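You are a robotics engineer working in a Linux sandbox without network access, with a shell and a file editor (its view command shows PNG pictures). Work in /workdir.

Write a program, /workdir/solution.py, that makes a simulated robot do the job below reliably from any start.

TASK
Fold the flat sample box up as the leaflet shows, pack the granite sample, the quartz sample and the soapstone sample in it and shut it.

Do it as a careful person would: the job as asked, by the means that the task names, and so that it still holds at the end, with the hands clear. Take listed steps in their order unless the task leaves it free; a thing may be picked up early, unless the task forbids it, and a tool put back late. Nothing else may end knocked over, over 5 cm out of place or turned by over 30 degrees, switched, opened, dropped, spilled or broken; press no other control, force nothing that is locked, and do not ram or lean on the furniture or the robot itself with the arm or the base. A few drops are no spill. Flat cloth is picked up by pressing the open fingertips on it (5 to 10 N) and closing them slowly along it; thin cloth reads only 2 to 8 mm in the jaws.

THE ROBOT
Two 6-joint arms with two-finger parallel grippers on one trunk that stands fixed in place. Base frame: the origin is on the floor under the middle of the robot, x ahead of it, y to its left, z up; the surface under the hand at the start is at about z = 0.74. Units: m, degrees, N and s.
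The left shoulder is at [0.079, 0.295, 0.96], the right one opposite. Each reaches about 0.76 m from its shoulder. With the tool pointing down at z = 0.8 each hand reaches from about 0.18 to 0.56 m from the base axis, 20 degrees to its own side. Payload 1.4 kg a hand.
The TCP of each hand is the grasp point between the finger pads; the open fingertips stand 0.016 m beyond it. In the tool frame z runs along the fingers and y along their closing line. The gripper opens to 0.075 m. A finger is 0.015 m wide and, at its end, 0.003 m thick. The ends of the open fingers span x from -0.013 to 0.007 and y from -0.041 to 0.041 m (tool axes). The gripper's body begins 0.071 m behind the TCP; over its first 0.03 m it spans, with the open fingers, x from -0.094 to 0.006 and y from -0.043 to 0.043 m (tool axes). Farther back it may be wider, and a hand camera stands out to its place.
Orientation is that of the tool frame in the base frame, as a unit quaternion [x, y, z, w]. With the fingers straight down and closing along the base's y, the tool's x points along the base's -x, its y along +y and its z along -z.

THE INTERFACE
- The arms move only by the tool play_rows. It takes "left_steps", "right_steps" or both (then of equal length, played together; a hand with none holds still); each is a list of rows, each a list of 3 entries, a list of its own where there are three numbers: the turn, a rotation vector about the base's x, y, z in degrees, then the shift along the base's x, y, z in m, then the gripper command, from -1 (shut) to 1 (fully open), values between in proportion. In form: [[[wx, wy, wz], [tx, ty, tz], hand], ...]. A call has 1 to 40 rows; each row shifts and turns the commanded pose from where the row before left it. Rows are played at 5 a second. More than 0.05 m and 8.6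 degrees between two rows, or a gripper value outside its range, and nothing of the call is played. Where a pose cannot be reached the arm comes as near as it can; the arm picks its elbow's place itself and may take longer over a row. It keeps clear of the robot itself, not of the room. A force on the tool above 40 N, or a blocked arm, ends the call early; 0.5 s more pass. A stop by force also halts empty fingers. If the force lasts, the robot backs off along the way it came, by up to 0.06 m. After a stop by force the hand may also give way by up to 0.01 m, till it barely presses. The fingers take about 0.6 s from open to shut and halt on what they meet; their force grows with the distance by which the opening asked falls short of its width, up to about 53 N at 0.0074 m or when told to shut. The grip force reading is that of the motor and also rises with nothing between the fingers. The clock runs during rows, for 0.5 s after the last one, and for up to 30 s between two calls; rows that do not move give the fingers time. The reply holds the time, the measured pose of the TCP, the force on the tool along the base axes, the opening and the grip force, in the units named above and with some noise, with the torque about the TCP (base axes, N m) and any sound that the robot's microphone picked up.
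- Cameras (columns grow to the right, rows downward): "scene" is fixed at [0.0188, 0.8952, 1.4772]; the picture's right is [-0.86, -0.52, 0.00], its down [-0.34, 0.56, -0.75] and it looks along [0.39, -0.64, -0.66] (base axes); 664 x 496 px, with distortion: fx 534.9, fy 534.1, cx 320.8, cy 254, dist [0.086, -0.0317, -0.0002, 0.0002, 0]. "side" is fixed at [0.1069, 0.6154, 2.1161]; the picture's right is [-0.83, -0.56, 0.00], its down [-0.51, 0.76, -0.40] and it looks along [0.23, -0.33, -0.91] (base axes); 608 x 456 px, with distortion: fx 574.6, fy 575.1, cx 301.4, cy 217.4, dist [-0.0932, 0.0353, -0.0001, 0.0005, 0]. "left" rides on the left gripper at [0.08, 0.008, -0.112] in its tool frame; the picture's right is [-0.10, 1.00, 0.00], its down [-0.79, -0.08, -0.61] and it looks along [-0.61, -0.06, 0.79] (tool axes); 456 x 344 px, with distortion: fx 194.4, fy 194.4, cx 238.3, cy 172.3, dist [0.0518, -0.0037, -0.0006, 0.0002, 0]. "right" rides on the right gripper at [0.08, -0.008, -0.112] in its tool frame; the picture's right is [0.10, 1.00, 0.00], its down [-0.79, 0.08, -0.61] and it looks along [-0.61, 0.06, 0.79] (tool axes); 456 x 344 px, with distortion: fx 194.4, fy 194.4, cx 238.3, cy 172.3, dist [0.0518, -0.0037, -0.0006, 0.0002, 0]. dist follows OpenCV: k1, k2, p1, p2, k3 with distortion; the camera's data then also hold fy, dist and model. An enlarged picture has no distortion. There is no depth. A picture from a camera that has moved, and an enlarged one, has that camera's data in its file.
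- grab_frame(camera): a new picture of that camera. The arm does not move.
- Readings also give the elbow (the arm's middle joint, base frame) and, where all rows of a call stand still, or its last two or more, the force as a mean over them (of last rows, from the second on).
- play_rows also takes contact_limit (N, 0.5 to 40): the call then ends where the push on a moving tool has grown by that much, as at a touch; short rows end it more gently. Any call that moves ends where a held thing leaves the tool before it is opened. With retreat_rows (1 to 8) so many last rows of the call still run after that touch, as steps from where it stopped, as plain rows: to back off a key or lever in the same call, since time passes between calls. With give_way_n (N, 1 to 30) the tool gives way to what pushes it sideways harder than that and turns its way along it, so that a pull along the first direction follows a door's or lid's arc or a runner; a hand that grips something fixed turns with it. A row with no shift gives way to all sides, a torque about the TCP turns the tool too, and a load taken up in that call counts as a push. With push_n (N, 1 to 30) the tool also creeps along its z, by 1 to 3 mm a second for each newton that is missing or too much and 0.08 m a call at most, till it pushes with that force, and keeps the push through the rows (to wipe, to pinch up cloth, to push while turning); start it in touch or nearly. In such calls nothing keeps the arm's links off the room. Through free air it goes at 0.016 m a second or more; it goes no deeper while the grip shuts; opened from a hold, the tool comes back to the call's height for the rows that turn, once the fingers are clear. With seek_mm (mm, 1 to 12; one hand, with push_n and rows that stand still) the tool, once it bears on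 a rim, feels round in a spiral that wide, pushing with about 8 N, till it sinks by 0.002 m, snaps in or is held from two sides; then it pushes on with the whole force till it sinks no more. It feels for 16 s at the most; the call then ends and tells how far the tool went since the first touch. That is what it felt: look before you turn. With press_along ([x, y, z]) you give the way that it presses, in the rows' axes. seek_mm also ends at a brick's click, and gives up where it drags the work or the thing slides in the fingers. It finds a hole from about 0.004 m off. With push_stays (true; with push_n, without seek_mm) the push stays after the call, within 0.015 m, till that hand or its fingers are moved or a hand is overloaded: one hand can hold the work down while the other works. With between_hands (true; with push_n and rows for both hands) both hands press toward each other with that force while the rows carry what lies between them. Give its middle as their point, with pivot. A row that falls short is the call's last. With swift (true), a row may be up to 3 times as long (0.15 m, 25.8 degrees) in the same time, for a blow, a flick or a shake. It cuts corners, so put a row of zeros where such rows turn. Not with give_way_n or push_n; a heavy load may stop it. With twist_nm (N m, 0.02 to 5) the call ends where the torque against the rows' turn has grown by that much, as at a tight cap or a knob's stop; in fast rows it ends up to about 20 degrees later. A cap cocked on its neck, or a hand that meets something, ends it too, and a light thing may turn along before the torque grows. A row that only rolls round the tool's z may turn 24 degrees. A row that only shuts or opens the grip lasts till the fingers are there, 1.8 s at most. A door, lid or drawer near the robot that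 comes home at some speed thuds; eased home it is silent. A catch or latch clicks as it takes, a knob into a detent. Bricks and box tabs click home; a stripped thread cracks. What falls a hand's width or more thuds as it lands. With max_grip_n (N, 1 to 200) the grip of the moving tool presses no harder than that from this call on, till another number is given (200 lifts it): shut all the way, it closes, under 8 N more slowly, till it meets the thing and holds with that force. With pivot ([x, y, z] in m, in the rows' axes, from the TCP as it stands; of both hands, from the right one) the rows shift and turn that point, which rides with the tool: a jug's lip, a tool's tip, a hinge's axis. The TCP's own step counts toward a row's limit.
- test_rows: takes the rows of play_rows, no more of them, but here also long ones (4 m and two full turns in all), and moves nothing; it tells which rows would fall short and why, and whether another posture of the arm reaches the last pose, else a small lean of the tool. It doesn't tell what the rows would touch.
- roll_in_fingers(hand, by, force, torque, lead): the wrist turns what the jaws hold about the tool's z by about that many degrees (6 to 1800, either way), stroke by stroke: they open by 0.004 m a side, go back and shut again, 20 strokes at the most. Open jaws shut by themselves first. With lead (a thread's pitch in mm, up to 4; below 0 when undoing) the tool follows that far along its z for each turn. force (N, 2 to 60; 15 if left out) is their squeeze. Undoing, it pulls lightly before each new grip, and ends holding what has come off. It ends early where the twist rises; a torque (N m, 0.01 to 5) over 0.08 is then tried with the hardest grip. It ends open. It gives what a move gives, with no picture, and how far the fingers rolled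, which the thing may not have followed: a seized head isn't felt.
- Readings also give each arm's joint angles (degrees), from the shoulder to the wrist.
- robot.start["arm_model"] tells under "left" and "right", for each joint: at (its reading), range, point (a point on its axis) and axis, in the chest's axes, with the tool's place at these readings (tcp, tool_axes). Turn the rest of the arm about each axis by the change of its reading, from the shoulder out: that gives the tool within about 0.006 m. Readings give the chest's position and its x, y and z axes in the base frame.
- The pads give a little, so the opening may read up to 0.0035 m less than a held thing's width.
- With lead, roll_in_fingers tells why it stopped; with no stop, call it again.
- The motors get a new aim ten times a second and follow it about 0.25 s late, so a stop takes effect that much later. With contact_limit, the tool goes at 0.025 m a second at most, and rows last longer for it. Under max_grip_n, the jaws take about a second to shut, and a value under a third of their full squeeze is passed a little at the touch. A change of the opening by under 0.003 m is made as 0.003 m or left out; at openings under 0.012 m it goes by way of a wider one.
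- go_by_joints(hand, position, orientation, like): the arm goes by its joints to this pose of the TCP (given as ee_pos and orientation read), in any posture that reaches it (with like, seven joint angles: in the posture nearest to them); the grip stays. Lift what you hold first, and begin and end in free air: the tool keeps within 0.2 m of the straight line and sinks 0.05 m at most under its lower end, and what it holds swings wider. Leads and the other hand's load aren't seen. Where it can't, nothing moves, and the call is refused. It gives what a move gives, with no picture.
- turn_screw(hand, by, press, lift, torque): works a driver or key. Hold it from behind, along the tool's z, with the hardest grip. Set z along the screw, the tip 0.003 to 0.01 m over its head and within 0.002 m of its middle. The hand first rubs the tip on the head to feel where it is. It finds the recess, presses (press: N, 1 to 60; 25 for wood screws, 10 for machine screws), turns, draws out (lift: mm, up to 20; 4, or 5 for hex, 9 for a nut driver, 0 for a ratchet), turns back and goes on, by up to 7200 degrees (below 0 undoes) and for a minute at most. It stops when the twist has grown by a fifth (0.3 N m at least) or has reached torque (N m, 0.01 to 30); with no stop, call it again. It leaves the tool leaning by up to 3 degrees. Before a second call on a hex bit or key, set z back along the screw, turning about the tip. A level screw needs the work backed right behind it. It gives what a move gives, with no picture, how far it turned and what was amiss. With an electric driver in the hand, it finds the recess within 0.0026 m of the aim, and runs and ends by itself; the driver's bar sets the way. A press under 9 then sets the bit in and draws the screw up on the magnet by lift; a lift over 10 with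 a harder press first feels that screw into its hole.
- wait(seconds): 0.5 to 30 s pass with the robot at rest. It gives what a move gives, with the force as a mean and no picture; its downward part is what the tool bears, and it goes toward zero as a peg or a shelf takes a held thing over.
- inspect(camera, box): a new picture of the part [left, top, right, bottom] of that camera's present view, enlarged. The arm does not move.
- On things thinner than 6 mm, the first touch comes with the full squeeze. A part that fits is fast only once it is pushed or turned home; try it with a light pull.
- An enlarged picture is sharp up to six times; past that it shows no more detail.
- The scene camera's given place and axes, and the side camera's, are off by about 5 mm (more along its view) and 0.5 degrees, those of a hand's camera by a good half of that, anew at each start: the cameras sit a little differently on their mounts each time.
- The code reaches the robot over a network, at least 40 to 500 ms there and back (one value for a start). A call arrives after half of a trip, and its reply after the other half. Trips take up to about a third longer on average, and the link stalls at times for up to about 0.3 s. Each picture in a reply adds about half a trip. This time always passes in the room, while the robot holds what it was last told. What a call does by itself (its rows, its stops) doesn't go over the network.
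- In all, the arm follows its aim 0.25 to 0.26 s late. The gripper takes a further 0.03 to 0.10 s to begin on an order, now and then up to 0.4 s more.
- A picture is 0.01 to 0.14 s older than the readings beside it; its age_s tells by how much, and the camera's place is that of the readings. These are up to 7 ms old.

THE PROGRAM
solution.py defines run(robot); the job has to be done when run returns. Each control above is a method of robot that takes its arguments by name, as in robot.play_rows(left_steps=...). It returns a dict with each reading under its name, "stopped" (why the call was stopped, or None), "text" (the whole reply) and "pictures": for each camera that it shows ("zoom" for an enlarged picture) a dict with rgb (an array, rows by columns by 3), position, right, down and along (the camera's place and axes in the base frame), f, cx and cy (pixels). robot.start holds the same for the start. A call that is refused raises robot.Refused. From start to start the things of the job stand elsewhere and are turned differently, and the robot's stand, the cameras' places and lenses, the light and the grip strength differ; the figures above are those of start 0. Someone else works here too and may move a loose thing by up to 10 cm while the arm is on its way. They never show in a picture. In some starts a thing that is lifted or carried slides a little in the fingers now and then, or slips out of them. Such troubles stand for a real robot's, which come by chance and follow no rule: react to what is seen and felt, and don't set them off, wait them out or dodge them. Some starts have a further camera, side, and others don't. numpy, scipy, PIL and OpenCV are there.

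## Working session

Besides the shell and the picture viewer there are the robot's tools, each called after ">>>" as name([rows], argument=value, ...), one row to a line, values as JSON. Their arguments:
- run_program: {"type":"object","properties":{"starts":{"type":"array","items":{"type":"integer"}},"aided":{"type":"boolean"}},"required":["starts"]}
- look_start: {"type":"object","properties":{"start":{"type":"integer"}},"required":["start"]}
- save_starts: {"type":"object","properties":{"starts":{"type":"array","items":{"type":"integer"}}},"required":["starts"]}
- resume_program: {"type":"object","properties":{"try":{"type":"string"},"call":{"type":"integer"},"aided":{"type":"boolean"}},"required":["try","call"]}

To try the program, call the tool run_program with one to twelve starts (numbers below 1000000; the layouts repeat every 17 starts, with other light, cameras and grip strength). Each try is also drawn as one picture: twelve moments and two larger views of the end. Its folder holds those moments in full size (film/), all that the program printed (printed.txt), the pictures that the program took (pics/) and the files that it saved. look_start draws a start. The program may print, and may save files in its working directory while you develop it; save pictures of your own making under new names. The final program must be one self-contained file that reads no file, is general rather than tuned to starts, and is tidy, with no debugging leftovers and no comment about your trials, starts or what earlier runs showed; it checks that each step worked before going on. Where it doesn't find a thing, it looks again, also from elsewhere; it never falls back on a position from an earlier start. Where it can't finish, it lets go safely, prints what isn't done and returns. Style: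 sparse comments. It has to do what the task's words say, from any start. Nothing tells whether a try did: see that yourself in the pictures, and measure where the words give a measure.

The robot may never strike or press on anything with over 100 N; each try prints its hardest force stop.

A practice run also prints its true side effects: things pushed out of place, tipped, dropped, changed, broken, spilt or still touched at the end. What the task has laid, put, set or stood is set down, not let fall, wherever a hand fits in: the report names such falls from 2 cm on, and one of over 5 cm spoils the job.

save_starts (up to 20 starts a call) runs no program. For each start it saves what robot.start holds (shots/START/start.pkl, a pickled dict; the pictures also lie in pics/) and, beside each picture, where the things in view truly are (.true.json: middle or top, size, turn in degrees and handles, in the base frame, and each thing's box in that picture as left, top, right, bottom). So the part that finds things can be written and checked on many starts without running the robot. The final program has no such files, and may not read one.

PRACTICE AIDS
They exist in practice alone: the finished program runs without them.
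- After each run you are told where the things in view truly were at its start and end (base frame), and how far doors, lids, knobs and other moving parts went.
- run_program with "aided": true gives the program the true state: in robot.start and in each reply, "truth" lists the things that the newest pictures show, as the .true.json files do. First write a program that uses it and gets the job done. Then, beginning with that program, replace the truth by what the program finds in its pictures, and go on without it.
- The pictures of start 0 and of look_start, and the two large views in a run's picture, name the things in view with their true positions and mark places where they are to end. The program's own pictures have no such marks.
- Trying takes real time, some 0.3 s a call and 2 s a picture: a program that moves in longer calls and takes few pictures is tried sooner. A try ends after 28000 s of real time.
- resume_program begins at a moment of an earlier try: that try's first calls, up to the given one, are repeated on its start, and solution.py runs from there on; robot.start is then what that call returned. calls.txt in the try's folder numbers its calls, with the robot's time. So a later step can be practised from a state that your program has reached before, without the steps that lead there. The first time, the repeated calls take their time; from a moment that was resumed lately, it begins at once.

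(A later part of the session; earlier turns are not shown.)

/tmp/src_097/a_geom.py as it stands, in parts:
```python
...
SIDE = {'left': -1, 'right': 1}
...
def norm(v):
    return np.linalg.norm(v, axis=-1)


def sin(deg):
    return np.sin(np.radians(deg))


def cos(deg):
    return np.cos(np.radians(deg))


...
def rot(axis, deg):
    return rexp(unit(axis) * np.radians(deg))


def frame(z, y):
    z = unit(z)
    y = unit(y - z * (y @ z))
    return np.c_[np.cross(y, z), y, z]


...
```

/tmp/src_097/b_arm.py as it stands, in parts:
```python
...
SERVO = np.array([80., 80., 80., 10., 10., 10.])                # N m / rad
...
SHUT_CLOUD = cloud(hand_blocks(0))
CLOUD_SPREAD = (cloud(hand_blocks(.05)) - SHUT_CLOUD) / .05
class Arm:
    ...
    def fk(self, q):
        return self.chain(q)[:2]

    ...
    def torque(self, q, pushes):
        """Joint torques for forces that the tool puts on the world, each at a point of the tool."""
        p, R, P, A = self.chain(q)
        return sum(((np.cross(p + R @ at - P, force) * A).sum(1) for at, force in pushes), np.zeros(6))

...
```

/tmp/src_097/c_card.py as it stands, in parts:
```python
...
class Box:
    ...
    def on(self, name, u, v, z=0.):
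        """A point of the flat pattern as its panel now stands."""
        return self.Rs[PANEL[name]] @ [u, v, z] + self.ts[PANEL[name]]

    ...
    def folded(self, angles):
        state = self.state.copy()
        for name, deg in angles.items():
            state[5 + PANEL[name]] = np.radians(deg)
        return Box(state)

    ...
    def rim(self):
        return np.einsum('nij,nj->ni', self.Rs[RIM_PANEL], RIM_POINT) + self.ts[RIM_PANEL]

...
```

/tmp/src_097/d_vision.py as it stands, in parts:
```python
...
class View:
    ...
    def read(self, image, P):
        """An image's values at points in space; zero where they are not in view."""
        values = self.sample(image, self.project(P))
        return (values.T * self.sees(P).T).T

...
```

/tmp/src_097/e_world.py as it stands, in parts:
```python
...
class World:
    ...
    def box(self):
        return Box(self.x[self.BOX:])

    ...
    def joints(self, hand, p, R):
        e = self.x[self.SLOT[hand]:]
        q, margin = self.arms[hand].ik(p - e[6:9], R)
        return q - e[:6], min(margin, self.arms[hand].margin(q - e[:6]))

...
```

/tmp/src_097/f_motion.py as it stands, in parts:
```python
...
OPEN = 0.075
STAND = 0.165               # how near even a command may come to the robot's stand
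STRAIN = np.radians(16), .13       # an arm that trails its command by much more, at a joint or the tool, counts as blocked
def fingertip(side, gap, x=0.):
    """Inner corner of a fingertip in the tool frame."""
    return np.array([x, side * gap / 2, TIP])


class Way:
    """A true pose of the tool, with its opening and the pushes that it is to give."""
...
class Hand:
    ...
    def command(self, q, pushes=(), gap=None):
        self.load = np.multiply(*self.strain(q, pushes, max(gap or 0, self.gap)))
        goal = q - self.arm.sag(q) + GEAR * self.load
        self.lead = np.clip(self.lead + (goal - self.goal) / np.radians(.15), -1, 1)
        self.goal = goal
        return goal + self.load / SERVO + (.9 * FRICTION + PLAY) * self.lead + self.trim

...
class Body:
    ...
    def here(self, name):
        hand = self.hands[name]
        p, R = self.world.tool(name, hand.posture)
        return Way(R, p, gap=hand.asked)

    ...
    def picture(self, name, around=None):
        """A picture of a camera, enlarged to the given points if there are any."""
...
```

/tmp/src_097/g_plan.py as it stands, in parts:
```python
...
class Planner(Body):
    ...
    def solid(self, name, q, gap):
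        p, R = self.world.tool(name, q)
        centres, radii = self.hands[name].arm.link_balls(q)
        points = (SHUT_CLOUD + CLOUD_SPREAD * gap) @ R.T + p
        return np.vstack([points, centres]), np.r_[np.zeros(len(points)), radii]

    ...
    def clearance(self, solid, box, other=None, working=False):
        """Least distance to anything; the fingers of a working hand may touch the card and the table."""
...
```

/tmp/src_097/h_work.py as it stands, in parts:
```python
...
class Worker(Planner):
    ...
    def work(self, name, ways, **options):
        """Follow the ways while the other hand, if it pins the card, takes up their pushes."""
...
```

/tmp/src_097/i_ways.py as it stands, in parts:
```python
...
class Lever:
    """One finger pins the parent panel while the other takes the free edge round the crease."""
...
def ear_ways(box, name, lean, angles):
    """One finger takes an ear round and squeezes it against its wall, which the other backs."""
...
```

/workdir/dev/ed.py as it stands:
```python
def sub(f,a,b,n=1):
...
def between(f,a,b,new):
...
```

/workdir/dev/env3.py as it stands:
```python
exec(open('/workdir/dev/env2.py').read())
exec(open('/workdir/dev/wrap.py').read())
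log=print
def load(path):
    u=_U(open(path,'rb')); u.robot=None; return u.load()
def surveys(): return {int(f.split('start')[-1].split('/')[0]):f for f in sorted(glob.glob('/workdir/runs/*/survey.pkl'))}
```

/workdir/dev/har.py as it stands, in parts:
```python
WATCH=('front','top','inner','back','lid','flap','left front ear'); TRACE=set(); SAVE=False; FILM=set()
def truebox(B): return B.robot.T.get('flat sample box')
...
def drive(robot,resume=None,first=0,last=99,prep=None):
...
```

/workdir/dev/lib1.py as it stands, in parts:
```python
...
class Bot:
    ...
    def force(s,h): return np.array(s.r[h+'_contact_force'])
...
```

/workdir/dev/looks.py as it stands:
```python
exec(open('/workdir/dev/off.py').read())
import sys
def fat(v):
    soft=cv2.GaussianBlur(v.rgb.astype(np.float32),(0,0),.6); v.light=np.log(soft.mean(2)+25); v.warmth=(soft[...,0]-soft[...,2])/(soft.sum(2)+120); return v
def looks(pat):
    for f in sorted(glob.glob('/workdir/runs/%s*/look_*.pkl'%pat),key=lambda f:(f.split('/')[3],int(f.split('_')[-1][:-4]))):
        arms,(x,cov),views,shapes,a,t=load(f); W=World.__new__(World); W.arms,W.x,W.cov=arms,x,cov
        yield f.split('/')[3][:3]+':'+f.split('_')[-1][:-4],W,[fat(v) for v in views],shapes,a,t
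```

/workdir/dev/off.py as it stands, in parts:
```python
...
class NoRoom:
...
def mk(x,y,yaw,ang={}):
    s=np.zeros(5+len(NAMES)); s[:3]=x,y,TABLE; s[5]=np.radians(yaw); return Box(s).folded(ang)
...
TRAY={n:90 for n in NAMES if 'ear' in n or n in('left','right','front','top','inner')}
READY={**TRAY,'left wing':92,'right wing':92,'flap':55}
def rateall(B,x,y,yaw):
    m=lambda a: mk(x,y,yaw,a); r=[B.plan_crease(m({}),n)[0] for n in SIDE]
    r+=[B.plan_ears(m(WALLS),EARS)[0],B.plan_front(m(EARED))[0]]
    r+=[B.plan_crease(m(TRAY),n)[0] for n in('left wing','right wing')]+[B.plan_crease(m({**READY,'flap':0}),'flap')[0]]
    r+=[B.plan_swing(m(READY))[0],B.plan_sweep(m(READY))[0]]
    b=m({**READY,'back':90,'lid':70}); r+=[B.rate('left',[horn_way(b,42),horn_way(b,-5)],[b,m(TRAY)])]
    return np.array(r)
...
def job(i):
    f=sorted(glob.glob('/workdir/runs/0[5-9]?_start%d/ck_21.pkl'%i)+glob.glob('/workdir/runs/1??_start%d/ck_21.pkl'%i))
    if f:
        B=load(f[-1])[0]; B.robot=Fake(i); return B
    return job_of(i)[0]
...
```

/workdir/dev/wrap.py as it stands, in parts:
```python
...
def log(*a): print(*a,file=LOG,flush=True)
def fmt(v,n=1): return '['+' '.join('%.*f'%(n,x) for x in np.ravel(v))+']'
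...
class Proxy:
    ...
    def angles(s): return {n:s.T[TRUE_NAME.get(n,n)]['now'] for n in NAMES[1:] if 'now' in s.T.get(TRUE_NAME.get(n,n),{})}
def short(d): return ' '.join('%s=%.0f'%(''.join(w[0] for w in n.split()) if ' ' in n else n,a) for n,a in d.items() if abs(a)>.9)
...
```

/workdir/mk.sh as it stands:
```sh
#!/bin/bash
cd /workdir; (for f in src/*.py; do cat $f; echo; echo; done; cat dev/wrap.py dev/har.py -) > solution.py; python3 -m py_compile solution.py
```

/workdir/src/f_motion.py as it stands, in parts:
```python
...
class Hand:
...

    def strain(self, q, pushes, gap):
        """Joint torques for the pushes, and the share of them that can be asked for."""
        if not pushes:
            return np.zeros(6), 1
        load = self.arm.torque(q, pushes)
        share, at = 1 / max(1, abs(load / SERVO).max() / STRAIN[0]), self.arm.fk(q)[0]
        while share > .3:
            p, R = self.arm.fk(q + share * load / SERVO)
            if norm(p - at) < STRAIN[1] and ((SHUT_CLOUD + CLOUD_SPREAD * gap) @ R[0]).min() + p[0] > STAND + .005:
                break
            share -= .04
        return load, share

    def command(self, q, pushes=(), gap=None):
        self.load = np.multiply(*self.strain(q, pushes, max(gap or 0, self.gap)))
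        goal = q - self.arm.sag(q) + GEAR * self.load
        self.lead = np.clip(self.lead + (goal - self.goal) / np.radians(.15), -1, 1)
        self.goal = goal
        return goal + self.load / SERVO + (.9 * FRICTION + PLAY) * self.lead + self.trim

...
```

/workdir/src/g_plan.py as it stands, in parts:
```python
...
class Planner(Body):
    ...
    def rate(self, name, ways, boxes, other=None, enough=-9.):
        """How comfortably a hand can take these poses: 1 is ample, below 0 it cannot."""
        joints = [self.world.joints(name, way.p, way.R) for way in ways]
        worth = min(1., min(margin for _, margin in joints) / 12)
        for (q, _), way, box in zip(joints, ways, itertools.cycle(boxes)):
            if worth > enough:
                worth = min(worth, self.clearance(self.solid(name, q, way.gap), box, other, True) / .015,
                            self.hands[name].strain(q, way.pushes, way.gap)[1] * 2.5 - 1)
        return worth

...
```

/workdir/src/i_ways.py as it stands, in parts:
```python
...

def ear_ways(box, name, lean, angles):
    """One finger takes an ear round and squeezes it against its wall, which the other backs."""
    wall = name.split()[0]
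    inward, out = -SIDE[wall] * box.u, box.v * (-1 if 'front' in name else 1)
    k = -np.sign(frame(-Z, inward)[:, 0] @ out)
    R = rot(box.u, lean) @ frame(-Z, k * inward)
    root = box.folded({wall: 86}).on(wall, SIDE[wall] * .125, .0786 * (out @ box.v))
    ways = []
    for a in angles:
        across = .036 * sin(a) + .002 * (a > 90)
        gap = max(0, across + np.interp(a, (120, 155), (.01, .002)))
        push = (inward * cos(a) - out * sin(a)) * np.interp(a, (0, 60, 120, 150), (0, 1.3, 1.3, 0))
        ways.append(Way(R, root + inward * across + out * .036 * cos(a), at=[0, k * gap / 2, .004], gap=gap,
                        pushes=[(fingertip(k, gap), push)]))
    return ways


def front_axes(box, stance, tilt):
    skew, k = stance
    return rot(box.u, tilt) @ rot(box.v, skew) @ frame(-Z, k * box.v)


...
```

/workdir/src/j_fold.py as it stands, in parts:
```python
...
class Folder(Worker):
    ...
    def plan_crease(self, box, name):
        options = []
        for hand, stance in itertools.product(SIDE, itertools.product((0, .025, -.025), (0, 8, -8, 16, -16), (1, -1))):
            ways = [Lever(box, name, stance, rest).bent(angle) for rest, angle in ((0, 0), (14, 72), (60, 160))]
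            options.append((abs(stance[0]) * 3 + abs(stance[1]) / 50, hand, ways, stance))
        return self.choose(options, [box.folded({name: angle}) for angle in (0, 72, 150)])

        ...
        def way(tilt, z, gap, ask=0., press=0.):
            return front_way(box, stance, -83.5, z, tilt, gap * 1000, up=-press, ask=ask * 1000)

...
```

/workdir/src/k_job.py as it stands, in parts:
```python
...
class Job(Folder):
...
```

```bash
cd /workdir; cat > /tmp/t1.py <<'E'
exec(open('/workdir/dev/off.py').read())
B=job(6); B.room=NoRoom()
def info(box,name):
    w,h,st,ways=B.plan_crease(box,name); L=Lever(box,name,st,0); way=L.way(L.tilt,OPEN,press=20,seat=7); H=B.hands[h]
    q=B.world.joints(h,way.p,way.R)[0]; load=H.arm.torque(q,way.pushes); p,R=H.arm.fk(q+load/SERVO)
    m=((SHUT_CLOUD+CLOUD_SPREAD*OPEN)@R[0]).min()+p[0]
    return '%5.2f %s %-16s q3 %3.0f minx %.3f'%(w,h[0],st,np.degrees(q[2]),m)
for y,yaw in ((.318,-178),(.342,-188),(.29,-170)):
  for x in (.359,.383,.407,.419,.431,.443):
    print(x,y,yaw,'|',info(mk(x,y,yaw,{'left':80}),'right'),'|',info(mk(x,y,yaw,TRAY),'right wing'),'| lw %.2f flap %.2f left %.2f'%(B.plan_crease(mk(x,y,yaw,TRAY),'left wing')[0],B.plan_crease(mk(x,y,yaw,{**READY,'flap':0}),'flap')[0],B.plan_crease(mk(x,y,yaw,{'right':80}),'left')[0]))
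E
python3 /tmp/t1.py; grep -h "^bench" runs/09[4-7]*/log.txt | cut -c1-60 | sort | uniq -c | sort -rn | head -30
```

```text
0.359 0.318 -178 |  0.52 l (-0.025, -8, -1) q3 153 minx 0.158 |  0.84 l (0, 0, -1)       q3 126 minx 0.178 | lw 1.00 flap 0.93 left 0.99
0.383 0.318 -178 |  0.78 l (0, 0, -1)       q3 150 minx 0.167 |  0.80 l (0, 0, -1)       q3 122 minx 0.199 | lw 1.00 flap 0.93 left 0.88
0.407 0.318 -178 |  0.78 l (0, 0, -1)       q3 145 minx 0.189 |  0.68 l (0, 16, -1)      q3 128 minx 0.201 | lw 0.93 flap 0.93 left 0.86
0.419 0.318 -178 |  0.79 l (0, 0, 1)        q3 141 minx 0.199 |  0.61 l (0, 16, -1)      q3 126 minx 0.212 | lw 0.82 flap 0.93 left 0.79
0.431 0.318 -178 |  0.72 l (0, 0, -1)       q3 139 minx 0.210 |  0.34 l (0.025, 16, -1)  q3 126 minx 0.221 | lw 0.65 flap 0.93 left 0.75
0.443 0.318 -178 |  0.50 l (0, 0, -1)       q3 136 minx 0.221 |  0.28 l (0.025, 8, 1)    q3 129 minx 0.224 | lw 0.59 flap 0.93 left 0.74
0.359 0.342 -188 |  0.77 l (0, 0, 1)        q3 149 minx 0.159 | -0.24 r (-0.025, -16, 1) q3  82 minx 0.153 | lw 1.00 flap 0.93 left 1.00
0.383 0.342 -188 |  0.89 l (0, 0, -1)       q3 152 minx 0.152 |  0.82 l (0.025, 0, 1)    q3 149 minx 0.153 | lw 1.00 flap 0.93 left 1.00
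0.407 0.342 -188 |  0.89 l (0, 0, -1)       q3 147 minx 0.174 |  0.93 l (0, 0, 1)        q3 143 minx 0.171 | lw 1.00 flap 0.93 left 0.97
0.419 0.342 -188 |  0.89 l (0, 0, -1)       q3 144 minx 0.185 |  0.93 l (0, 0, 1)        q3 140 minx 0.182 | lw 1.00 flap 0.93 left 0.96
0.431 0.342 -188 |  0.89 l (0, 0, -1)       q3 141 minx 0.196 |  0.91 l (0, 0, 1)        q3 137 minx 0.193 | lw 1.00 flap 0.93 left 0.94
0.443 0.342 -188 |  0.73 l (0, -8, -1)      q3 139 minx 0.203 |  0.77 l (0, 8, 1)        q3 136 minx 0.205 | lw 0.95 flap 0.93 left 0.83
0.359 0.29 -170 |  0.76 l (0, 0, -1)       q3 152 minx 0.156 |  0.84 l (0, 8, -1)       q3 118 minx 0.199 | lw 1.00 flap 0.93 left 1.00
0.383 0.29 -170 |  0.82 l (-0.025, 0, 1)   q3 152 minx 0.151 |  0.77 l (0.025, 8, -1)   q3 119 minx 0.215 | lw 0.87 flap 0.93 left 1.00
0.407 0.29 -170 |  0.86 l (0, 0, 1)        q3 147 minx 0.171 |  0.65 l (0, 16, -1)      q3 116 minx 0.227 | lw 0.55 flap 0.93 left 0.94
0.419 0.29 -170 |  0.86 l (0, 0, 1)        q3 144 minx 0.182 |  0.45 l (0.025, 16, -1)  q3 118 minx 0.233 | lw 0.39 flap 0.77 left 0.93
0.431 0.29 -170 |  0.86 l (0, 0, 1)        q3 141 minx 0.193 |  0.11 l (0.025, 16, -1)  q3 115 minx 0.243 | lw 0.14 flap 0.77 left 0.84
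0.443 0.29 -170 |  0.64 l (0, 8, 1)        q3 139 minx 0.202 | -0.30 l (0.025, 16, -1)  q3 112 minx 0.254 | lw 0.03 flap 0.68 left 0.82
      6 bench [0.383 0.318 -176.000] 0.65 cost 0.00 
      4 bench [0.383 0.318 -180.000] 0.65 cost 0.00 
      3 bench [0.383 0.366 -180.000] 0.65 cost 0.24 
      2 bench [0.383 0.330 -176.000] 0.65 cost 0.03 
      1 bench [0.383 0.378 -180.000] 0.65 cost 0.37 
      1 bench [0.383 0.318 -180.000] 0.65 cost 0.02 
      1 bench [0.383 0.318 -176.000] 0.65 cost 0.01 
      1 bench [0.380 0.337 -175.223] 0.27 cost -0.30 stay
      1 bench [0.371 0.366 -180.000] 0.65 cost 0.37 
      1 bench [0.371 0.366 -180.000] 0.65 cost 0.26 
      1 bench [0.371 0.366 -180.000] 0.55 cost 0.26 
      1 bench [0.371 0.366 -176.000] 0.51 cost 0.27 
      1 bench [0.371 0.354 -188.000] 0.65 cost 0.27 
      1 bench [0.371 0.342 -176.000] 0.59 cost 0.08 
      1 bench [0.371 0.330 -184.000] 0.65 cost 0.08 
      1 bench [0.359 0.342 -188.000] 0.65 cost 0.27 
      1 bench [0.335 0.342 -184.000] 0.58 cost 0.46 
      1 bench [0.335 0.342 -180.000] 0.65 cost 0.53 
```

```bash
cd /workdir; cat > /tmp/t2.py <<'E'
exec(open('/workdir/dev/off.py').read())
B=job(6); B.room=NoRoom()
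for p in ((.383,.318,-178),(.407,.318,-178),(.359,.342,-188),(.407,.342,-188),(.335,.342,-180),(.371,.366,-180),(.395,.33,-180)): print(p,fmt(rateall(B,*p),2))
E
python3 /tmp/t2.py
python3 - <<'E'
exec(open('/workdir/dev/ed.py').read())
between('f_motion','    def strain(self','    def command(','''    def stand_off(self, q, gap):
        p, R = self.arm.fk(q)
        return ((SHUT_CLOUD + CLOUD_SPREAD * gap) @ R[0]).min() + p[0] - STAND

    def strain(self, q, pushes, gap):
        """Joint torques for the pushes, and the share of them that can be asked for."""
        if not pushes:
            return np.zeros(6), 1
        load = self.arm.torque(q, pushes)
        share, at = 1 / max(1, abs(load / SERVO).max() / STRAIN[0]), self.arm.fk(q)[0]
        while share > .3:
            aim = q + share * load / SERVO
            if norm(self.arm.fk(aim)[0] - at) < STRAIN[1] and self.stand_off(aim, gap) > .005:
                break
            share -= .04
        return load, share

''')
sub('g_plan','''                worth = min(worth, self.clearance(self.solid(name, q, way.gap), box, other, True) / .015,
                            self.hands[name].strain(q, way.pushes, way.gap)[1] * 2.5 - 1)
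''','''                load, share = hand.strain(q, way.pushes, way.gap)
                worth = min(worth, self.clearance(self.solid(name, q, way.gap), box, other, True) / .015, share * 2.5 - 1,
                            max(.15 + hand.stand_off(q + load / SERVO, way.gap) / .04, 0) if way.pushes else 1)
''')
sub('g_plan','''        joints = [self.world.joints(name, way.p, way.R) for way in ways]
        worth''','''        hand, joints = self.hands[name], [self.world.joints(name, way.p, way.R) for way in ways]
        worth''')
E
cat dev/ed.py; python3 /tmp/t2.py
```

```text
(0.383, 0.318, -178) [0.88 0.78 0.88 0.75 1.00 0.80 0.93 0.85 0.79 1.00]
(0.407, 0.318, -178) [0.86 0.78 0.88 0.61 0.93 0.68 0.93 0.76 0.73 1.00]
(0.359, 0.342, -188) [1.00 0.77 0.41 0.69 1.00 -0.24 0.93 0.76 1.00 0.68]
(0.407, 0.342, -188) [0.97 0.89 0.88 -0.26 1.00 0.93 0.93 0.73 0.84 -0.02]
(0.335, 0.342, -180) [1.00 -0.30 -0.30 0.77 1.00 0.34 0.93 0.85 0.73 1.00]
(0.371, 0.366, -180) [1.00 0.80 0.88 0.41 1.00 0.78 0.93 0.85 0.38 0.79]
(0.395, 0.33, -180) [0.94 0.81 0.88 0.61 1.00 0.76 0.93 0.85 0.73 1.00]
def sub(f,a,b,n=1):
    s=open('/workdir/src/'+f.removesuffix('.py')+'.py').read(); assert s.count(a)>=1,(f,a); assert n is None or s.count(a)==n,(f,a,s.count(a)); open('/workdir/src/'+f.removesuffix('.py')+'.py','w').write(s.replace(a,b))
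def between(f,a,b,new):
    s=open('/workdir/src/'+f.removesuffix('.py')+'.py').read(); i=s.index(a); j=s.index(b,i+1) if b else len(s); open('/workdir/src/'+f.removesuffix('.py')+'.py','w').write(s[:i]+new+s[j:])
(0.383, 0.318, -178) [0.88 0.42 0.88 0.75 1.00 0.80 0.93 0.85 0.79 1.00]
(0.407, 0.318, -178) [0.86 0.78 0.88 0.61 0.93 0.68 0.93 0.76 0.73 1.00]
(0.359, 0.342, -188) [1.00 0.33 0.15 0.69 1.00 -0.30 0.91 0.62 1.00 0.68]
(0.407, 0.342, -188) [0.97 0.77 0.88 -0.26 1.00 0.56 0.93 0.73 0.84 -0.02]
(0.335, 0.342, -180) [1.00 -0.30 -0.30 0.70 1.00 0.00 0.91 0.76 0.73 1.00]
(0.371, 0.366, -180) [1.00 0.36 0.88 0.41 1.00 0.70 0.93 0.85 0.38 0.79]
(0.395, 0.33, -180) [0.94 0.77 0.88 0.61 1.00 0.76 0.93 0.85 0.73 1.00]
```

```bash
cd /workdir; grep "look #" runs/09[4-7]*/log.txt | awk '$5<0.45' | grep -v "097_start12" | sed 's/runs.//; s/.log.txt://' | cut -c1-150 | head -70
```

```text
097_start0  look #467 le 0.42 NO [-4 -4 -1]   
097_start10  look #471 le 0.31 NO [1 -5 -0]   
097_start10  look #573 ri 0.42 NO [-0 -2 0]   
097_start14  look #520 le 0.33 NO [-1 1 -1]   OFF rw=10
097_start16  look #428 le 0.37 NO [-2 3 -1]   
097_start4  look #143 le 0.33 NO [-2 3 -0] -7/-8 sc 11 11 [-8] 
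097_start4  look #532 le 0.40 NO [-5 2 -0]   
097_start4  look #538 le 0.38 NO [-4 1 -0]   
097_start4  look #715 le 0.39 NO [-4 1 0]   
097_start6  look #375 lesc 0.27 NO [-36 2 6] 86/12 sc -1 11 [24] OFF rfe=76 rbe=74
097_start6  look #791 le 0.40 NO [-5 -4 -1]   
097_start8  look #163 le 0.34 NO [-4 2 -0] -4/-5 sc 10 11 [0] 
```

```bash
cd /workdir; ./lg 097_start6 170 | sed -n '88,200p' | grep -v "  stone\|review left\|relax" | head -90
```

```text
  look #323 lesc 0.63  [-4 -4 0] 92/19 sc 8 15 [20] OFF rfe=73
  ear 154 #331 tip [85 40 19] gap 20.3 sq 0 F [-2 2 -1] 6 80 97
  released #333 tip [95 85 17] gap 41.0 sq 0 F [5 -2 1] 8 80 101
  look #336 lesc 0.62  [-5 -4 0] 3/6 sc 3 14 [8] OFF rfe=74
  ear 162 #344 tip [82 34 20] gap 14.9 sq 0 F [-1 2 -2] 6 80 95
  released #346 tip [94 87 16] gap 41.3 sq 0 F [-2 -2 -1] 7 80 102
  look #349 lesc 0.59  [-5 -4 -0] -10/7 sc 3 14 [4] OFF rfe=75 rbe=-17
  ear 168 #357 tip [82 27 21] gap 11.1 sq 0 F [-2 0 -1] 9 80 84
  released #359 tip [88 89 20] gap 41.3 sq 0 F [-4 -2 -1] 14 79 98
  look #362 lesc 0.64  [-5 -3 0] 9/10 sc 4 19 [12] OFF rfe=76
  ear 168 #370 tip [81 33 18] gap 11.1 sq 0 F [-3 1 -0] 11 79 92
  released #372 tip [91 89 19] gap 41.0 sq 0 F [-1 -3 -1] 12 79 101
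  look #375 lesc 0.27 NO [-36 2 6] 86/12 sc -1 11 [24] OFF rfe=76 rbe=74
  look #379 lescsi 0.58  [-5 -3 0] 13/12 sc 2 21 [16] OFF rfe=76
TROUBLE the right back ear does not stay folded
   at #379 front=-2 top=1 inner=1 left=79 lfe=87 lbe=87 right=84 rfe=16 rbe=12
locate ['0.73']
  look #406 rileleleleleleririscsi 0.73  [-6 -4 0] 15/12 sc 55 67 [8] OFF rfe=81
  review right est 81 best 76 true 84 sc 256 near 262 far 200
  review right front ear est 98 best 16 true 16 sc 41 near 87 far 58
  review right back ear est 15 best 8 true 12 sc 56 near 64 far 43
bench [0.383 0.318 -176.000] 0.65 cost 0.00 
drag left ('right', 0, 0, -1) 8 8 [0.148 -0.015 -27.813]
ears {'right front ear': 0, 'right back ear': 0} 0.92
  ear 154 #431 tip [88 -51 17] gap 19.7 sq 0 F [-1 -3 -2] 155 79 85
  released #433 tip [87 -91 17] gap 41.6 sq 0 F [2 1 0] 88 79 81
  look #438 le 0.50  [-8 -6 1] 15/12 sc 6 7 [12] 
  ear 154 #446 tip [86 51 19] gap 19.7 sq 0 F [-2 2 -1] 153 79 85
  released #448 tip [85 92 17] gap 41.6 sq 0 F [2 -3 1] 87 79 82
  review right est 80 best 76 true 82 sc 115 near 124 far 59
  review right front ear est 88 best 88 true 88 sc 29 near 29 far 14
  review right back ear est 89 best 100 true 87 sc 18 near 19 far 16
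== checkpoint 2 fold the ears in (1328s) call 459 t 1059.2 | left=79 lfe=86 lbe=87 right=82 rfe=88 rbe=87
front (10, -1) ('right', 0.055, 44, 1) 0.75
   settle #462 prop_wall [-0.2 2.6 6.4]
  propped #467 tip [66 45 20] gap 54.8 sq 0 F [4 5 18] 79 90
  lifted #482 tip [2 -101 80] gap 54.8 sq 1 F [-4 -5 0] 51 8 7
   #516 play_rows STOP stopped in row 2 (left hand): the held thing left the tool {}
   #518 play_rows STOP stopped in row 2 (left hand): the held thing left the tool {}
   #519 play_rows STOP stopped in row 14 (left hand): the held thing left the tool {}
   #520 play_rows STOP stopped in row 7 (left hand): the held thing left the tool {}
  squeezed #523 tip [-5 -78 17] gap 9.5 sq 56 F [6 2 4] 90 70 108
  drawn #525 tip [-6 -80 6] gap 9.2 sq 11 F [0 -3 28] 90 75 105
   #530 play_rows   {'heard': 'click, click'}
   #530 SOUND heard: click, click
  drawn #530 tip [-2 -79 8] gap 9.2 sq 26 F [-0 0 28] 90 80 100
   landed [1.7 0.2 -3.4]
     seen [0.6 -1.1 -3.4]
  seated #548 tip [-1 -70 48] gap 39.7 sq 0 F [-3 1 35] 90 95 84
== checkpoint 3 fold the front wall (1556s) call 552 t 1237.6 | front=89 top=95 inner=84 left=90 lfe=90 lbe=87 right=90 rfe=90 rbe=87
berth granite 0.59 (1, -20)
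  support 7.1 #559 tip [-26 405 16] gap 65.9 sq 0 F [-1 2 4] 
  down #565 tip [55 13 9] gap 41.6 sq 57 F [-1 -0 5] 
relay quartz -1.15 0.65 (1, -20)
  support 7.3 #579 tip [-23 478 17] gap 65.9 sq 0 F [0 0 7] 
  down #585 tip [2 232 8] gap 41.6 sq 57 F [1 0 4] 
berth quartz 0.92 (-1, 0)
  support 0.0 #596 tip [11 251 6] gap 66.2 sq 0 F [-1 -0 2] 
  down #602 tip [-53 6 5] gap 41.6 sq 57 F [-0 1 4] 
relay soapstone -4.25 0.71 (1, 10)
  support 6.9 #614 tip [-1 551 15] gap 65.6 sq 0 F [-2 1 7] 
  down #620 tip [7 234 5] gap 41.6 sq 57 F [5 4 6] 
berth soapstone 0.93 (1, 0)
  support 0.0 #632 tip [11 240 6] gap 65.6 sq 0 F [2 -2 2] 
  down #638 tip [2 8 6] gap 41.6 sq 57 F [-2 0 5] 
== checkpoint 4 pack the samples (1700s) call 644 t 1431.0 | front=89 top=95 inner=84 left=90 lfe=90 lbe=87 right=90 rfe=90 rbe=87
crease left wing left (0, 0, 1) 1.00
  bend left wing 0->18 #656 tip [-90 206 13] gap 57.5 sq 0 F [-7 1 22] 0
  bend left wing 0->27 #670 tip [-83 209 14] gap 48.6 sq 0 F [-4 1 25] 4
  bend left wing 4->40 #685 tip [-93 208 19] gap 65.3 sq 9 F [-7 -0 21] 41
  bend left wing 14->90 #695 tip [-87 211 25] gap 45.9 sq 0 F [-8 1 17] 83
  bend left wing 37->168 #709 tip [-65 208 14] gap 9.2 sq 0 F [-4 -1 23] 167
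crease right wing left (0, 8, -1) 0.77
  bend right wing 0->18 #725 tip [83 212 9] gap 38.9 sq 0 F [4 -3 22] 1
   settle #731 bend [-7.1 3.0 -0.5]
  bend right wing 1->19 #737 tip [82 211 9] gap 37.0 sq 0 F [4 0 23] 1
  bend right wing 1->19 #749 tip [84 211 9] gap 43.2 sq 0 F [7 -2 24] 0
  bend right wing 1->10 #761 tip [85 209 8] gap 39.4 sq 0 F [7 -2 23] 1
   settle #767 bend [-6.1 1.1 -0.0]
  bend right wing 0->36 #776 tip [94 209 17] gap 60.8 sq 10 F [9 -1 24] 35
  bend right wing 15->93 #786 tip [85 209 22] gap 45.1 sq 0 F [8 -1 18] 79
  look #791 le 0.40 NO [-5 -4 -1]   
   settle #796 bend [-6.5 2.0 -0.8]
  bend right wing 38->166 #803 tip [66 210 12] gap 9.7 sq 0 F [7 -0 18] 160
crease flap left (0, 0, -1) 1.00
   settle #812 bend [0.6 -6.0 5.1]
  bend flap 0->36 #821 tip [-1 278 18] gap 65.3 sq 10 F [-1 8 21] 36
   settle #827 bend [1.4 -7.0 4.6]
  bend flap 15->92 #832 tip [-0 271 23] gap 44.8 sq 0 F [1 8 20] 83
   settle #838 bend [1.0 -6.8 2.1]
```

```bash
cd /workdir; ./lg 097_start6 170 | sed -n '75,88p'; cat > /tmp/t3.py <<'E'
exec(open('/workdir/dev/looks.py').read())
for tag,W,views,shapes,a,t in looks('097_start6'):
    n=int(tag.split(':')[1])
    if 240<n<440: print(tag,t and (t['centre'],t['yaw']),fmt(W.box.p,3),'%.0f'%W.box.yaw,short({k:v for k,v in a.items() if 'right' in k}))
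E
python3 /tmp/t3.py
```

```text
crease right left (0, 0, 1) 0.79
   settle #255 bend [-6.1 -1.6 -0.7]
  bend right 37->147 #262 tip [83 -0 13] gap 11.9 sq 6 F [7 0 17] 136
  bend right 73->156 #273 tip [74 0 16] gap 13.5 sq 6 F [7 -1 16] 143
  look #276 lesc 0.76  [-4 -4 0] 80/84 sc 57 57 [76] OFF rbe=-15
== checkpoint 1 raise the side walls (773s) call 277 t 646.9 | left=79 lfe=-1 lbe=-1 right=84
ears {'left front ear': 0, 'left back ear': 12, 'right front ear': 0, 'right back ear': 12} 0.87
  ear 154 #289 tip [-87 -52 18] gap 20.0 sq 0 F [3 -0 -1] 153 89 84
  released #291 tip [-79 -90 17] gap 40.8 sq 0 F [4 2 1] 87 80 84
  ear 154 #305 tip [-91 56 20] gap 20.3 sq 0 F [2 2 1] 152 85 84
  released #307 tip [-81 92 17] gap 41.3 sq 0 F [4 -1 1] 87 80 84
  ear 154 #318 tip [72 -96 21] gap 20.0 sq 0 F [3 -18 4] 39 80 102
  released #320 tip [88 -93 18] gap 41.0 sq 0 F [2 3 -0] 20 80 92
  look #323 lesc 0.63  [-4 -4 0] 92/19 sc 8 15 [20] OFF rfe=73
097:250 ([0.39, 0.314, 0.742], -177.0) [0.387 0.311 0.740] -177 right=44
097:265 ([0.391, 0.314, 0.742], -177.0) [0.388 0.312 0.740] -177 right=77 rfe=-1 rbe=-1
097:276 ([0.391, 0.315, 0.742], -177.0) [0.386 0.312 0.740] -177 right=84
097:284 ([0.391, 0.315, 0.742], -177.0) [0.385 0.311 0.740] -177 right=84
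097:294 ([0.389, 0.315, 0.742], -176.0) [0.386 0.312 0.740] -177 right=84
097:297 ([0.389, 0.315, 0.742], -176.0) [0.385 0.310 0.740] -176 right=84
097:310 ([0.389, 0.315, 0.742], -176.0) [0.387 0.310 0.740] -177 right=84
097:312 ([0.389, 0.315, 0.742], -176.0) [0.386 0.310 0.740] -176 right=84
097:323 ([0.413, 0.31, 0.742], 179.0) [0.383 0.311 0.740] -177 right=84 rfe=19
097:325 ([0.413, 0.31, 0.742], 179.0) [0.409 0.306 0.740] -181 right=84 rfe=19
097:336 ([0.442, 0.315, 0.742], 174.0) [0.407 0.305 0.740] -180 right=84 rfe=18 rbe=6
097:349 ([0.472, 0.318, 0.742], 169.0) [0.437 0.311 0.740] -186 right=84 rfe=17 rbe=7
097:362 ([0.509, 0.317, 0.742], 162.0) [0.467 0.314 0.740] -191 right=84 rfe=17 rbe=10
097:375 ([0.54, 0.312, 0.742], 156.0) [0.504 0.314 0.740] -198 right=84 rfe=16 rbe=12
097:379 ([0.54, 0.312, 0.742], 156.0) [0.504 0.314 0.740] -198 right=84 rfe=16 rbe=12
097:406 ([0.537, 0.307, 0.742], 156.0) [0.535 0.309 0.740] -204 right=84 rfe=16 rbe=12
097:423 ([0.384, 0.322, 0.742], -176.0) [0.380 0.319 0.740] -176 right=80 rfe=16 rbe=12
097:436 ([0.384, 0.322, 0.742], -176.0) [0.379 0.319 0.740] -176 right=81 rfe=88 rbe=12
097:438 ([0.384, 0.322, 0.742], -176.0) [0.380 0.318 0.740] -176 right=81 rfe=88 rbe=12
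```

```bash
cd /workdir; ./mk.sh <<'E'
STRICT=True; TRACE={'fold_ear'}; WATCH=('right','right front ear','right back ear')
def run(robot):
    def prep(B):
        B.loose_ears=lambda: ['right front ear']
        f=Job.stroke
        def g(s,name,ways,every=2,**k):
            for i in range(0,len(ways),2):
                f(s,name,ways[i:i+2],every=2,**k); s.picture('left'); s.picture('scene',s.box.rim()); log('      ',short(s.robot.angles()),truebox(s)['centre'],fmt(s.hands['left'].force@s.box.R),fmt(s.hands['right'].force@s.box.R),fmt((s.here('left').tip-s.box.p)@s.box.R*1000,0))
            raise SystemExit
        Job.stroke=g
    drive(robot,('097_start6',277),2,2,prep)
E
```

```text
(no output)
```

>>> resume_program(try="097_start6", call=277, aided=true)

```text
start 6: the program ran to its end; ended at 704 s after 37 calls; force stops 3, the hardest at 40 N; side effects: sample box lid is still touched; sample box right front ear is still touched; sample box right side is still touched; picture: runs/100_start6/film.png
truly, at the start (base frame, m): flat sample box middle [0.481, 0.151, 0.741], turned -65.0 degrees; granite sample middle [0.425, -0.078, 0.764], turned -89.0 degrees; flat sample box inside top [0.482, 0.151, 0.743], turned -65.0 degrees; quartz sample middle [0.424, -0.156, 0.764], turned -94.0 degrees; soapstone sample middle [0.423, -0.234, 0.764], turned -90.0 degrees; flat sample box inner wall middle [0.343, 0.085, 0.741], turned to 0.0 degrees (shut 90.0, open 0.0); flat sample box wall top middle [0.365, 0.096, 0.741], turned to -0.0 degrees (shut 90.0, open 0.0); stone sample board middle [0.424, -0.156, 0.747], turned -91.0 degrees; flat sample box front wall middle [0.387, 0.106, 0.741], turned to -0.0 degrees (shut 90.0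, open 0.0); flat sample box left front ear middle [0.335, 0.212, 0.741], turned to -0.0 degrees (shut 90.0, open 0.0); flat sample box right front ear middle [0.436, -0.001, 0.741], turned to -0.0 degrees (shut 90.0, open 0.0); flat sample box left side middle [0.43, 0.257, 0.741], turned to 0.0 degrees (shut 90.0, open 0.0); flat sample box right side middle [0.531, 0.044, 0.741], turned to 0.0 degrees (shut 90.0, open 0.0); flat sample box back wall middle [0.574, 0.195, 0.741], turned to -0.0 degrees (shut 90.0, open 0.0); flat sample box left back ear middle [0.523, 0.301, 0.741], turned to 0.0 degrees (shut 90.0, open 0.0); flat sample box right back ear middle [0.624, 0.088, 0.741], turned to 0.0 degrees (shut 90.0, open 0.0)
truly, at the end (base frame, m): flat sample box middle [0.408, 0.309, 0.743], turned 180.0 degrees; granite sample middle [0.425, -0.078, 0.764], turned -89.0 degrees; flat sample box inside top [0.408, 0.307, 0.744], turned 180.0 degrees; quartz sample middle [0.424, -0.156, 0.764], turned -94.0 degrees; soapstone sample middle [0.423, -0.234, 0.764], turned -90.0 degrees; flat sample box right front ear middle [0.323, 0.413, 0.764], turned to 14.9 degrees (shut 90.0, open 0.0); flat sample box lid middle [0.408, 0.107, 0.741], turned to -0.0 degrees (shut 90.0, open 0.0); flat sample box lid flap middle [0.407, 0.014, 0.741], turned to 0.1 degrees (shut 90.0, open 0.0); flat sample box right lid wing middle [0.299, 0.105, 0.741], turned to 0.1 degrees (shut 90.0, open 0.0); flat sample box right side middle [0.316, 0.309, 0.764], turned to 100.7 degrees (shut 90.0, open 0.0); flat sample box front wall middle [0.408, 0.412, 0.744], turned to -1.7 degrees (shut 90.0, open 0.0); flat sample box wall top middle [0.408, 0.437, 0.744], turned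 to 0.9 degrees (shut 90.0, open 0.0); flat sample box inner wall middle [0.408, 0.461, 0.744], turned to 1.3 degrees (shut 90.0, open 0.0); flat sample box back wall middle [0.408, 0.205, 0.742], turned to 0.9 degrees (shut 90.0, open 0.0); flat sample box right back ear middle [0.315, 0.206, 0.762], turned to -0.7 degrees (shut 90.0, open 0.0); flat sample box left lid wing middle [0.516, 0.104, 0.742], turned to 0.1 degrees (shut 90.0, open 0.0)
truly, parts that move: flat sample box inner wall turns from 90 (shut) to 0 (open) degrees: 0 at the start, 0 to 1.9 on the way, 1.3 at the end; flat sample box wall top turns from 90 (shut) to 0 (open) degrees: -0 at the start, -0 to 2.7 on the way, 0.9 at the end; flat sample box front wall turns from 90 (shut) to 0 (open) degrees: -0 at the start, -5.8 to 0.2 on the way, -1.7 at the end; flat sample box left front ear turns from 90 (shut) to 0 (open) degrees: -0 at the start, -13.7 to -0 on the way, -1.1 at the end; flat sample box right front ear turns from 90 (shut) to 0 (open) degrees: -0 at the start, -15.4 to 31.8 on the way, 14.9 at the end; flat sample box left side turns from 90 (shut) to 0 (open) degrees: 0 at the start, 0 to 140.9 on the way, 79.3 at the end; flat sample box right side turns from 90 (shut) to 0 (open) degrees: 0 at the start, 0 to 143.4 on the way, 100.7 at the end; flat sample box back wall turns from 90 (shut) to 0 (open) degrees: -0 at the start, -0.3 to 1.3 on the way, 0.9 at the end
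STRICT
```

```bash
cd /workdir; ./lg 100 220; ls runs/100*/pics | head -50 | tr '\n' ' '
```

```text
#### 100_start6
ears {'right front ear': 0} 1.00
  look #280 ri 0.86  [-3 -1 0]   OFF rbe=-10
       left=79 lfe=-1 lbe=-1 right=84 rfe=2 [0.391, 0.315, 0.742] [2.7 0.6 0.1] [2.7 3.4 24.5] [107 -112 18]
       left=79 lfe=-1 lbe=-1 right=91 rfe=10 [0.391, 0.315, 0.742] [3.1 0.9 0.8] [2.2 1.6 24.0] [105 -112 19]
       front=-2 inner=1 left=79 lfe=-1 lbe=-1 right=100 rfe=21 [0.391, 0.315, 0.742] [5.1 -0.7 2.7] [-0.0 -2.4 25.1] [99 -110 18]
       front=-3 top=1 inner=1 left=79 lfe=-1 lbe=-1 right=101 rfe=22 [0.395, 0.314, 0.742] [4.3 -5.4 3.2] [3.1 4.3 24.1] [98 -110 19]
       front=-4 top=2 inner=2 left=79 lfe=-1 lbe=-1 right=101 rfe=29 [0.4, 0.312, 0.743] [1.9 -7.6 2.3] [1.3 1.9 23.0] [91 -108 19]
       front=-6 top=3 inner=2 back=1 left=79 lfe=-1 lbe=-1 right=102 rfe=32 [0.404, 0.31, 0.743] [1.7 -9.7 2.2] [2.5 2.3 24.7] [88 -103 20]
       front=-6 top=3 inner=2 back=1 left=79 lfe=-1 lbe=-1 right=103 rfe=30 [0.407, 0.309, 0.743] [2.7 -9.9 2.4] [0.1 -0.0 24.9] [91 -92 20]
       front=-3 inner=1 left=79 lfe=-1 lbe=-1 right=102 rfe=19 [0.407, 0.309, 0.742] [1.7 -9.7 1.7] [2.3 2.0 24.0] [91 -84 19]
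       front=-2 inner=1 left=79 lfe=-1 lbe=-1 right=101 rfe=15 [0.408, 0.309, 0.743] [-0.5 -11.1 2.0] [1.2 0.7 24.7] [84 -85 20]
end front=-2 inner=1 left=79 lfe=-1 lbe=-1 right=101 rfe=15
324_right.json 324_right.png 328_left.json 328_left.png 333_left.json 333_left.png 334_zoom.json 334_zoom.png 336_left.json 336_left.png 337_zoom.json 337_zoom.png 339_left.json 339_left.png 340_zoom.json 340_zoom.png 342_left.json 342_left.png 343_zoom.json 343_zoom.png 345_left.json 345_left.png 346_zoom.json 346_zoom.png 348_left.json 348_left.png 349_zoom.json 349_zoom.png 351_left.json 351_left.png 352_zoom.json 352_zoom.png 355_left.json 355_left.png 356_zoom.json 356_zoom.png 358_left.json 358_left.png 359_zoom.json 359_zoom.png 
```

```bash
cd /workdir; python3 - <<'E'
exec(open('/workdir/dev/ed.py').read())
between('i_ways','def ear_ways(','def front_axes','''def ear_ways(box, name, lean, angles):
    """One finger takes an ear round and squeezes it against its wall, which the other backs."""
    wall = name.split()[0]
    inward, out = -SIDE[wall] * box.u, box.v * (-1 if 'front' in name else 1)
    k = -np.sign(frame(-Z, inward)[:, 0] @ out)
    root = box.folded({wall: 86}).on(wall, SIDE[wall] * .122, .0786 * (out @ box.v))
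    ways = []
    for a in angles:
        # Pushed high up, the ear would tip its wall in and dig into the card below.
        R = rot(box.u, lean) @ rot(box.v, SIDE[wall] * np.interp(a, (45, 105), (12, 0))) @ frame(-Z, k * inward)
        across = .036 * sin(a) + .002 * (a > 90)
        gap = max(0, across + np.interp(a, (120, 155), (.01, .002)))
        push = (inward * cos(a) - out * sin(a)) * np.interp(a, (0, 60, 120, 150), (0, 1.3, 1.3, 0))
        ways.append(Way(R, root + inward * across + out * .036 * cos(a), at=[0, k * gap / 2, .004], gap=gap,
                        pushes=[(fingertip(k, gap), push)]))
    return ways


''')
sub('g_plan','max(.15 + hand.stand_off(q + load / SERVO, way.gap) / .04, 0) if way.pushes else 1)','max(hand.stand_off(q + load / SERVO, way.gap) / .04, 0) if way.pushes else 1)')
E
python3 /tmp/t2.py
./mk.sh <<'E'
STRICT=True; TRACE={'fold_ear'}; WATCH=('right','right front ear','right back ear')
def run(robot):
    def prep(B):
        f=Job.stroke
        def g(s,name,ways,every=2,**k):
            for i in range(0,12,2):
                s.work(name,ways[i:i+2],pace=.012); s.picture('left'); log('      ',short(s.robot.angles()),truebox(s)['centre'],fmt(s.hands['left'].force@s.box.R),fmt((s.here('left').tip-s.box.p)@s.box.R*1000,0))
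            f(s,name,ways[12:],every,**k)
        Job.stroke=g
    drive(robot,('097_start6',277),2,2,prep)
E
```

```text
(0.383, 0.318, -178) [0.88 0.30 0.60 0.75 1.00 0.80 0.93 0.85 0.79 1.00]
(0.407, 0.318, -178) [0.86 0.78 0.38 0.61 0.93 0.68 0.93 0.76 0.73 1.00]
(0.359, 0.342, -188) [1.00 0.21 -0.30 0.69 0.88 -0.30 0.91 0.47 1.00 0.68]
(0.407, 0.342, -188) [0.97 0.77 0.10 -0.26 1.00 0.41 0.93 0.73 0.84 -0.02]
(0.335, 0.342, -180) [0.93 -0.30 -0.30 0.55 1.00 0.00 0.89 0.76 0.73 1.00]
(0.371, 0.366, -180) [1.00 0.21 0.45 0.41 1.00 0.56 0.93 0.85 0.38 0.79]
(0.395, 0.33, -180) [0.94 0.63 0.69 0.61 1.00 0.76 0.93 0.85 0.73 1.00]
```

>>> resume_program(try="097_start6", call=277, aided=true)

```text
start 6: the program ran to its end; ended at 837 s after 107 calls; force stops 0; side effects: none; picture: runs/101_start6/film.png
truly, at the start (base frame, m): flat sample box middle [0.481, 0.151, 0.741], turned -65.0 degrees; granite sample middle [0.425, -0.078, 0.764], turned -89.0 degrees; flat sample box inside top [0.482, 0.151, 0.743], turned -65.0 degrees; quartz sample middle [0.424, -0.156, 0.764], turned -94.0 degrees; soapstone sample middle [0.423, -0.234, 0.764], turned -90.0 degrees; flat sample box inner wall middle [0.343, 0.085, 0.741], turned to 0.0 degrees (shut 90.0, open 0.0); flat sample box wall top middle [0.365, 0.096, 0.741], turned to -0.0 degrees (shut 90.0, open 0.0); stone sample board middle [0.424, -0.156, 0.747], turned -91.0 degrees; flat sample box front wall middle [0.387, 0.106, 0.741], turned to -0.0 degrees (shut 90.0, open 0.0); flat sample box left front ear middle [0.335, 0.212, 0.741], turned to -0.0 degrees (shut 90.0, open 0.0); flat sample box right front ear middle [0.436, -0.001, 0.741], turned to -0.0 degrees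 (shut 90.0, open 0.0); flat sample box left side middle [0.43, 0.257, 0.741], turned to 0.0 degrees (shut 90.0, open 0.0); flat sample box right side middle [0.531, 0.044, 0.741], turned to 0.0 degrees (shut 90.0, open 0.0); flat sample box back wall middle [0.574, 0.195, 0.741], turned to -0.0 degrees (shut 90.0, open 0.0); flat sample box left back ear middle [0.523, 0.301, 0.741], turned to 0.0 degrees (shut 90.0, open 0.0); flat sample box right back ear middle [0.624, 0.088, 0.741], turned to 0.0 degrees (shut 90.0, open 0.0)
truly, at the end (base frame, m): flat sample box middle [0.39, 0.315, 0.742], turned -176.0 degrees; granite sample middle [0.425, -0.078, 0.764], turned -89.0 degrees; flat sample box inside top [0.39, 0.313, 0.743], turned -176.0 degrees; quartz sample middle [0.424, -0.156, 0.764], turned -94.0 degrees; soapstone sample middle [0.423, -0.234, 0.764], turned -90.0 degrees; flat sample box right front ear middle [0.312, 0.39, 0.766], turned to 87.8 degrees (shut 90.0, open 0.0); flat sample box inner wall middle [0.38, 0.467, 0.743], turned to 1.3 degrees (shut 90.0, open 0.0); flat sample box wall top middle [0.381, 0.443, 0.742], turned to 1.3 degrees (shut 90.0, open 0.0); stone sample board middle [0.424, -0.156, 0.747], turned -91.0 degrees; flat sample box right side middle [0.29, 0.309, 0.763], turned to 82.3 degrees (shut 90.0, open 0.0); flat sample box front wall middle [0.383, 0.418, 0.742], turned to 0.0 degrees (shut 90.0, open 0.0); flat sample box left front ear middle [0.459, 0.399, 0.768], turned to 87.9 degrees (shut 90.0, open 0.0); flat sample box right back ear middle [0.32, 0.231, 0.766], turned to 87.2 degrees (shut 90.0, open 0.0)
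truly, parts that move: flat sample box inner wall turns from 90 (shut) to 0 (open) degrees: 0 at the start, 0 to 1.3 on the way, 1.3 at the end; flat sample box wall top turns from 90 (shut) to 0 (open) degrees: -0 at the start, -0 to 1.6 on the way, 1.3 at the end; flat sample box front wall turns from 90 (shut) to 0 (open) degrees: -0 at the start, -5.1 to -0 on the way, 0 at the end; flat sample box left front ear turns from 90 (shut) to 0 (open) degrees: -0 at the start, -1.1 to 155 on the way, 87.9 at the end; flat sample box right front ear turns from 90 (shut) to 0 (open) degrees: -0 at the start, -0.4 to 154.6 on the way, 87.8 at the end; flat sample box left side turns from 90 (shut) to 0 (open) degrees: 0 at the start, 0 to 99.2 on the way, 78.1 at the end; flat sample box right side turns from 90 (shut) to 0 (open) degrees: 0 at the start, 0 to 90 on the way, 82.3 at the end; flat sample box back wall turns from 90 (shut) to 0 (open) degrees: -0 at the start, -0.1 to 1.3 on the way, -0 at the end
DONE
```

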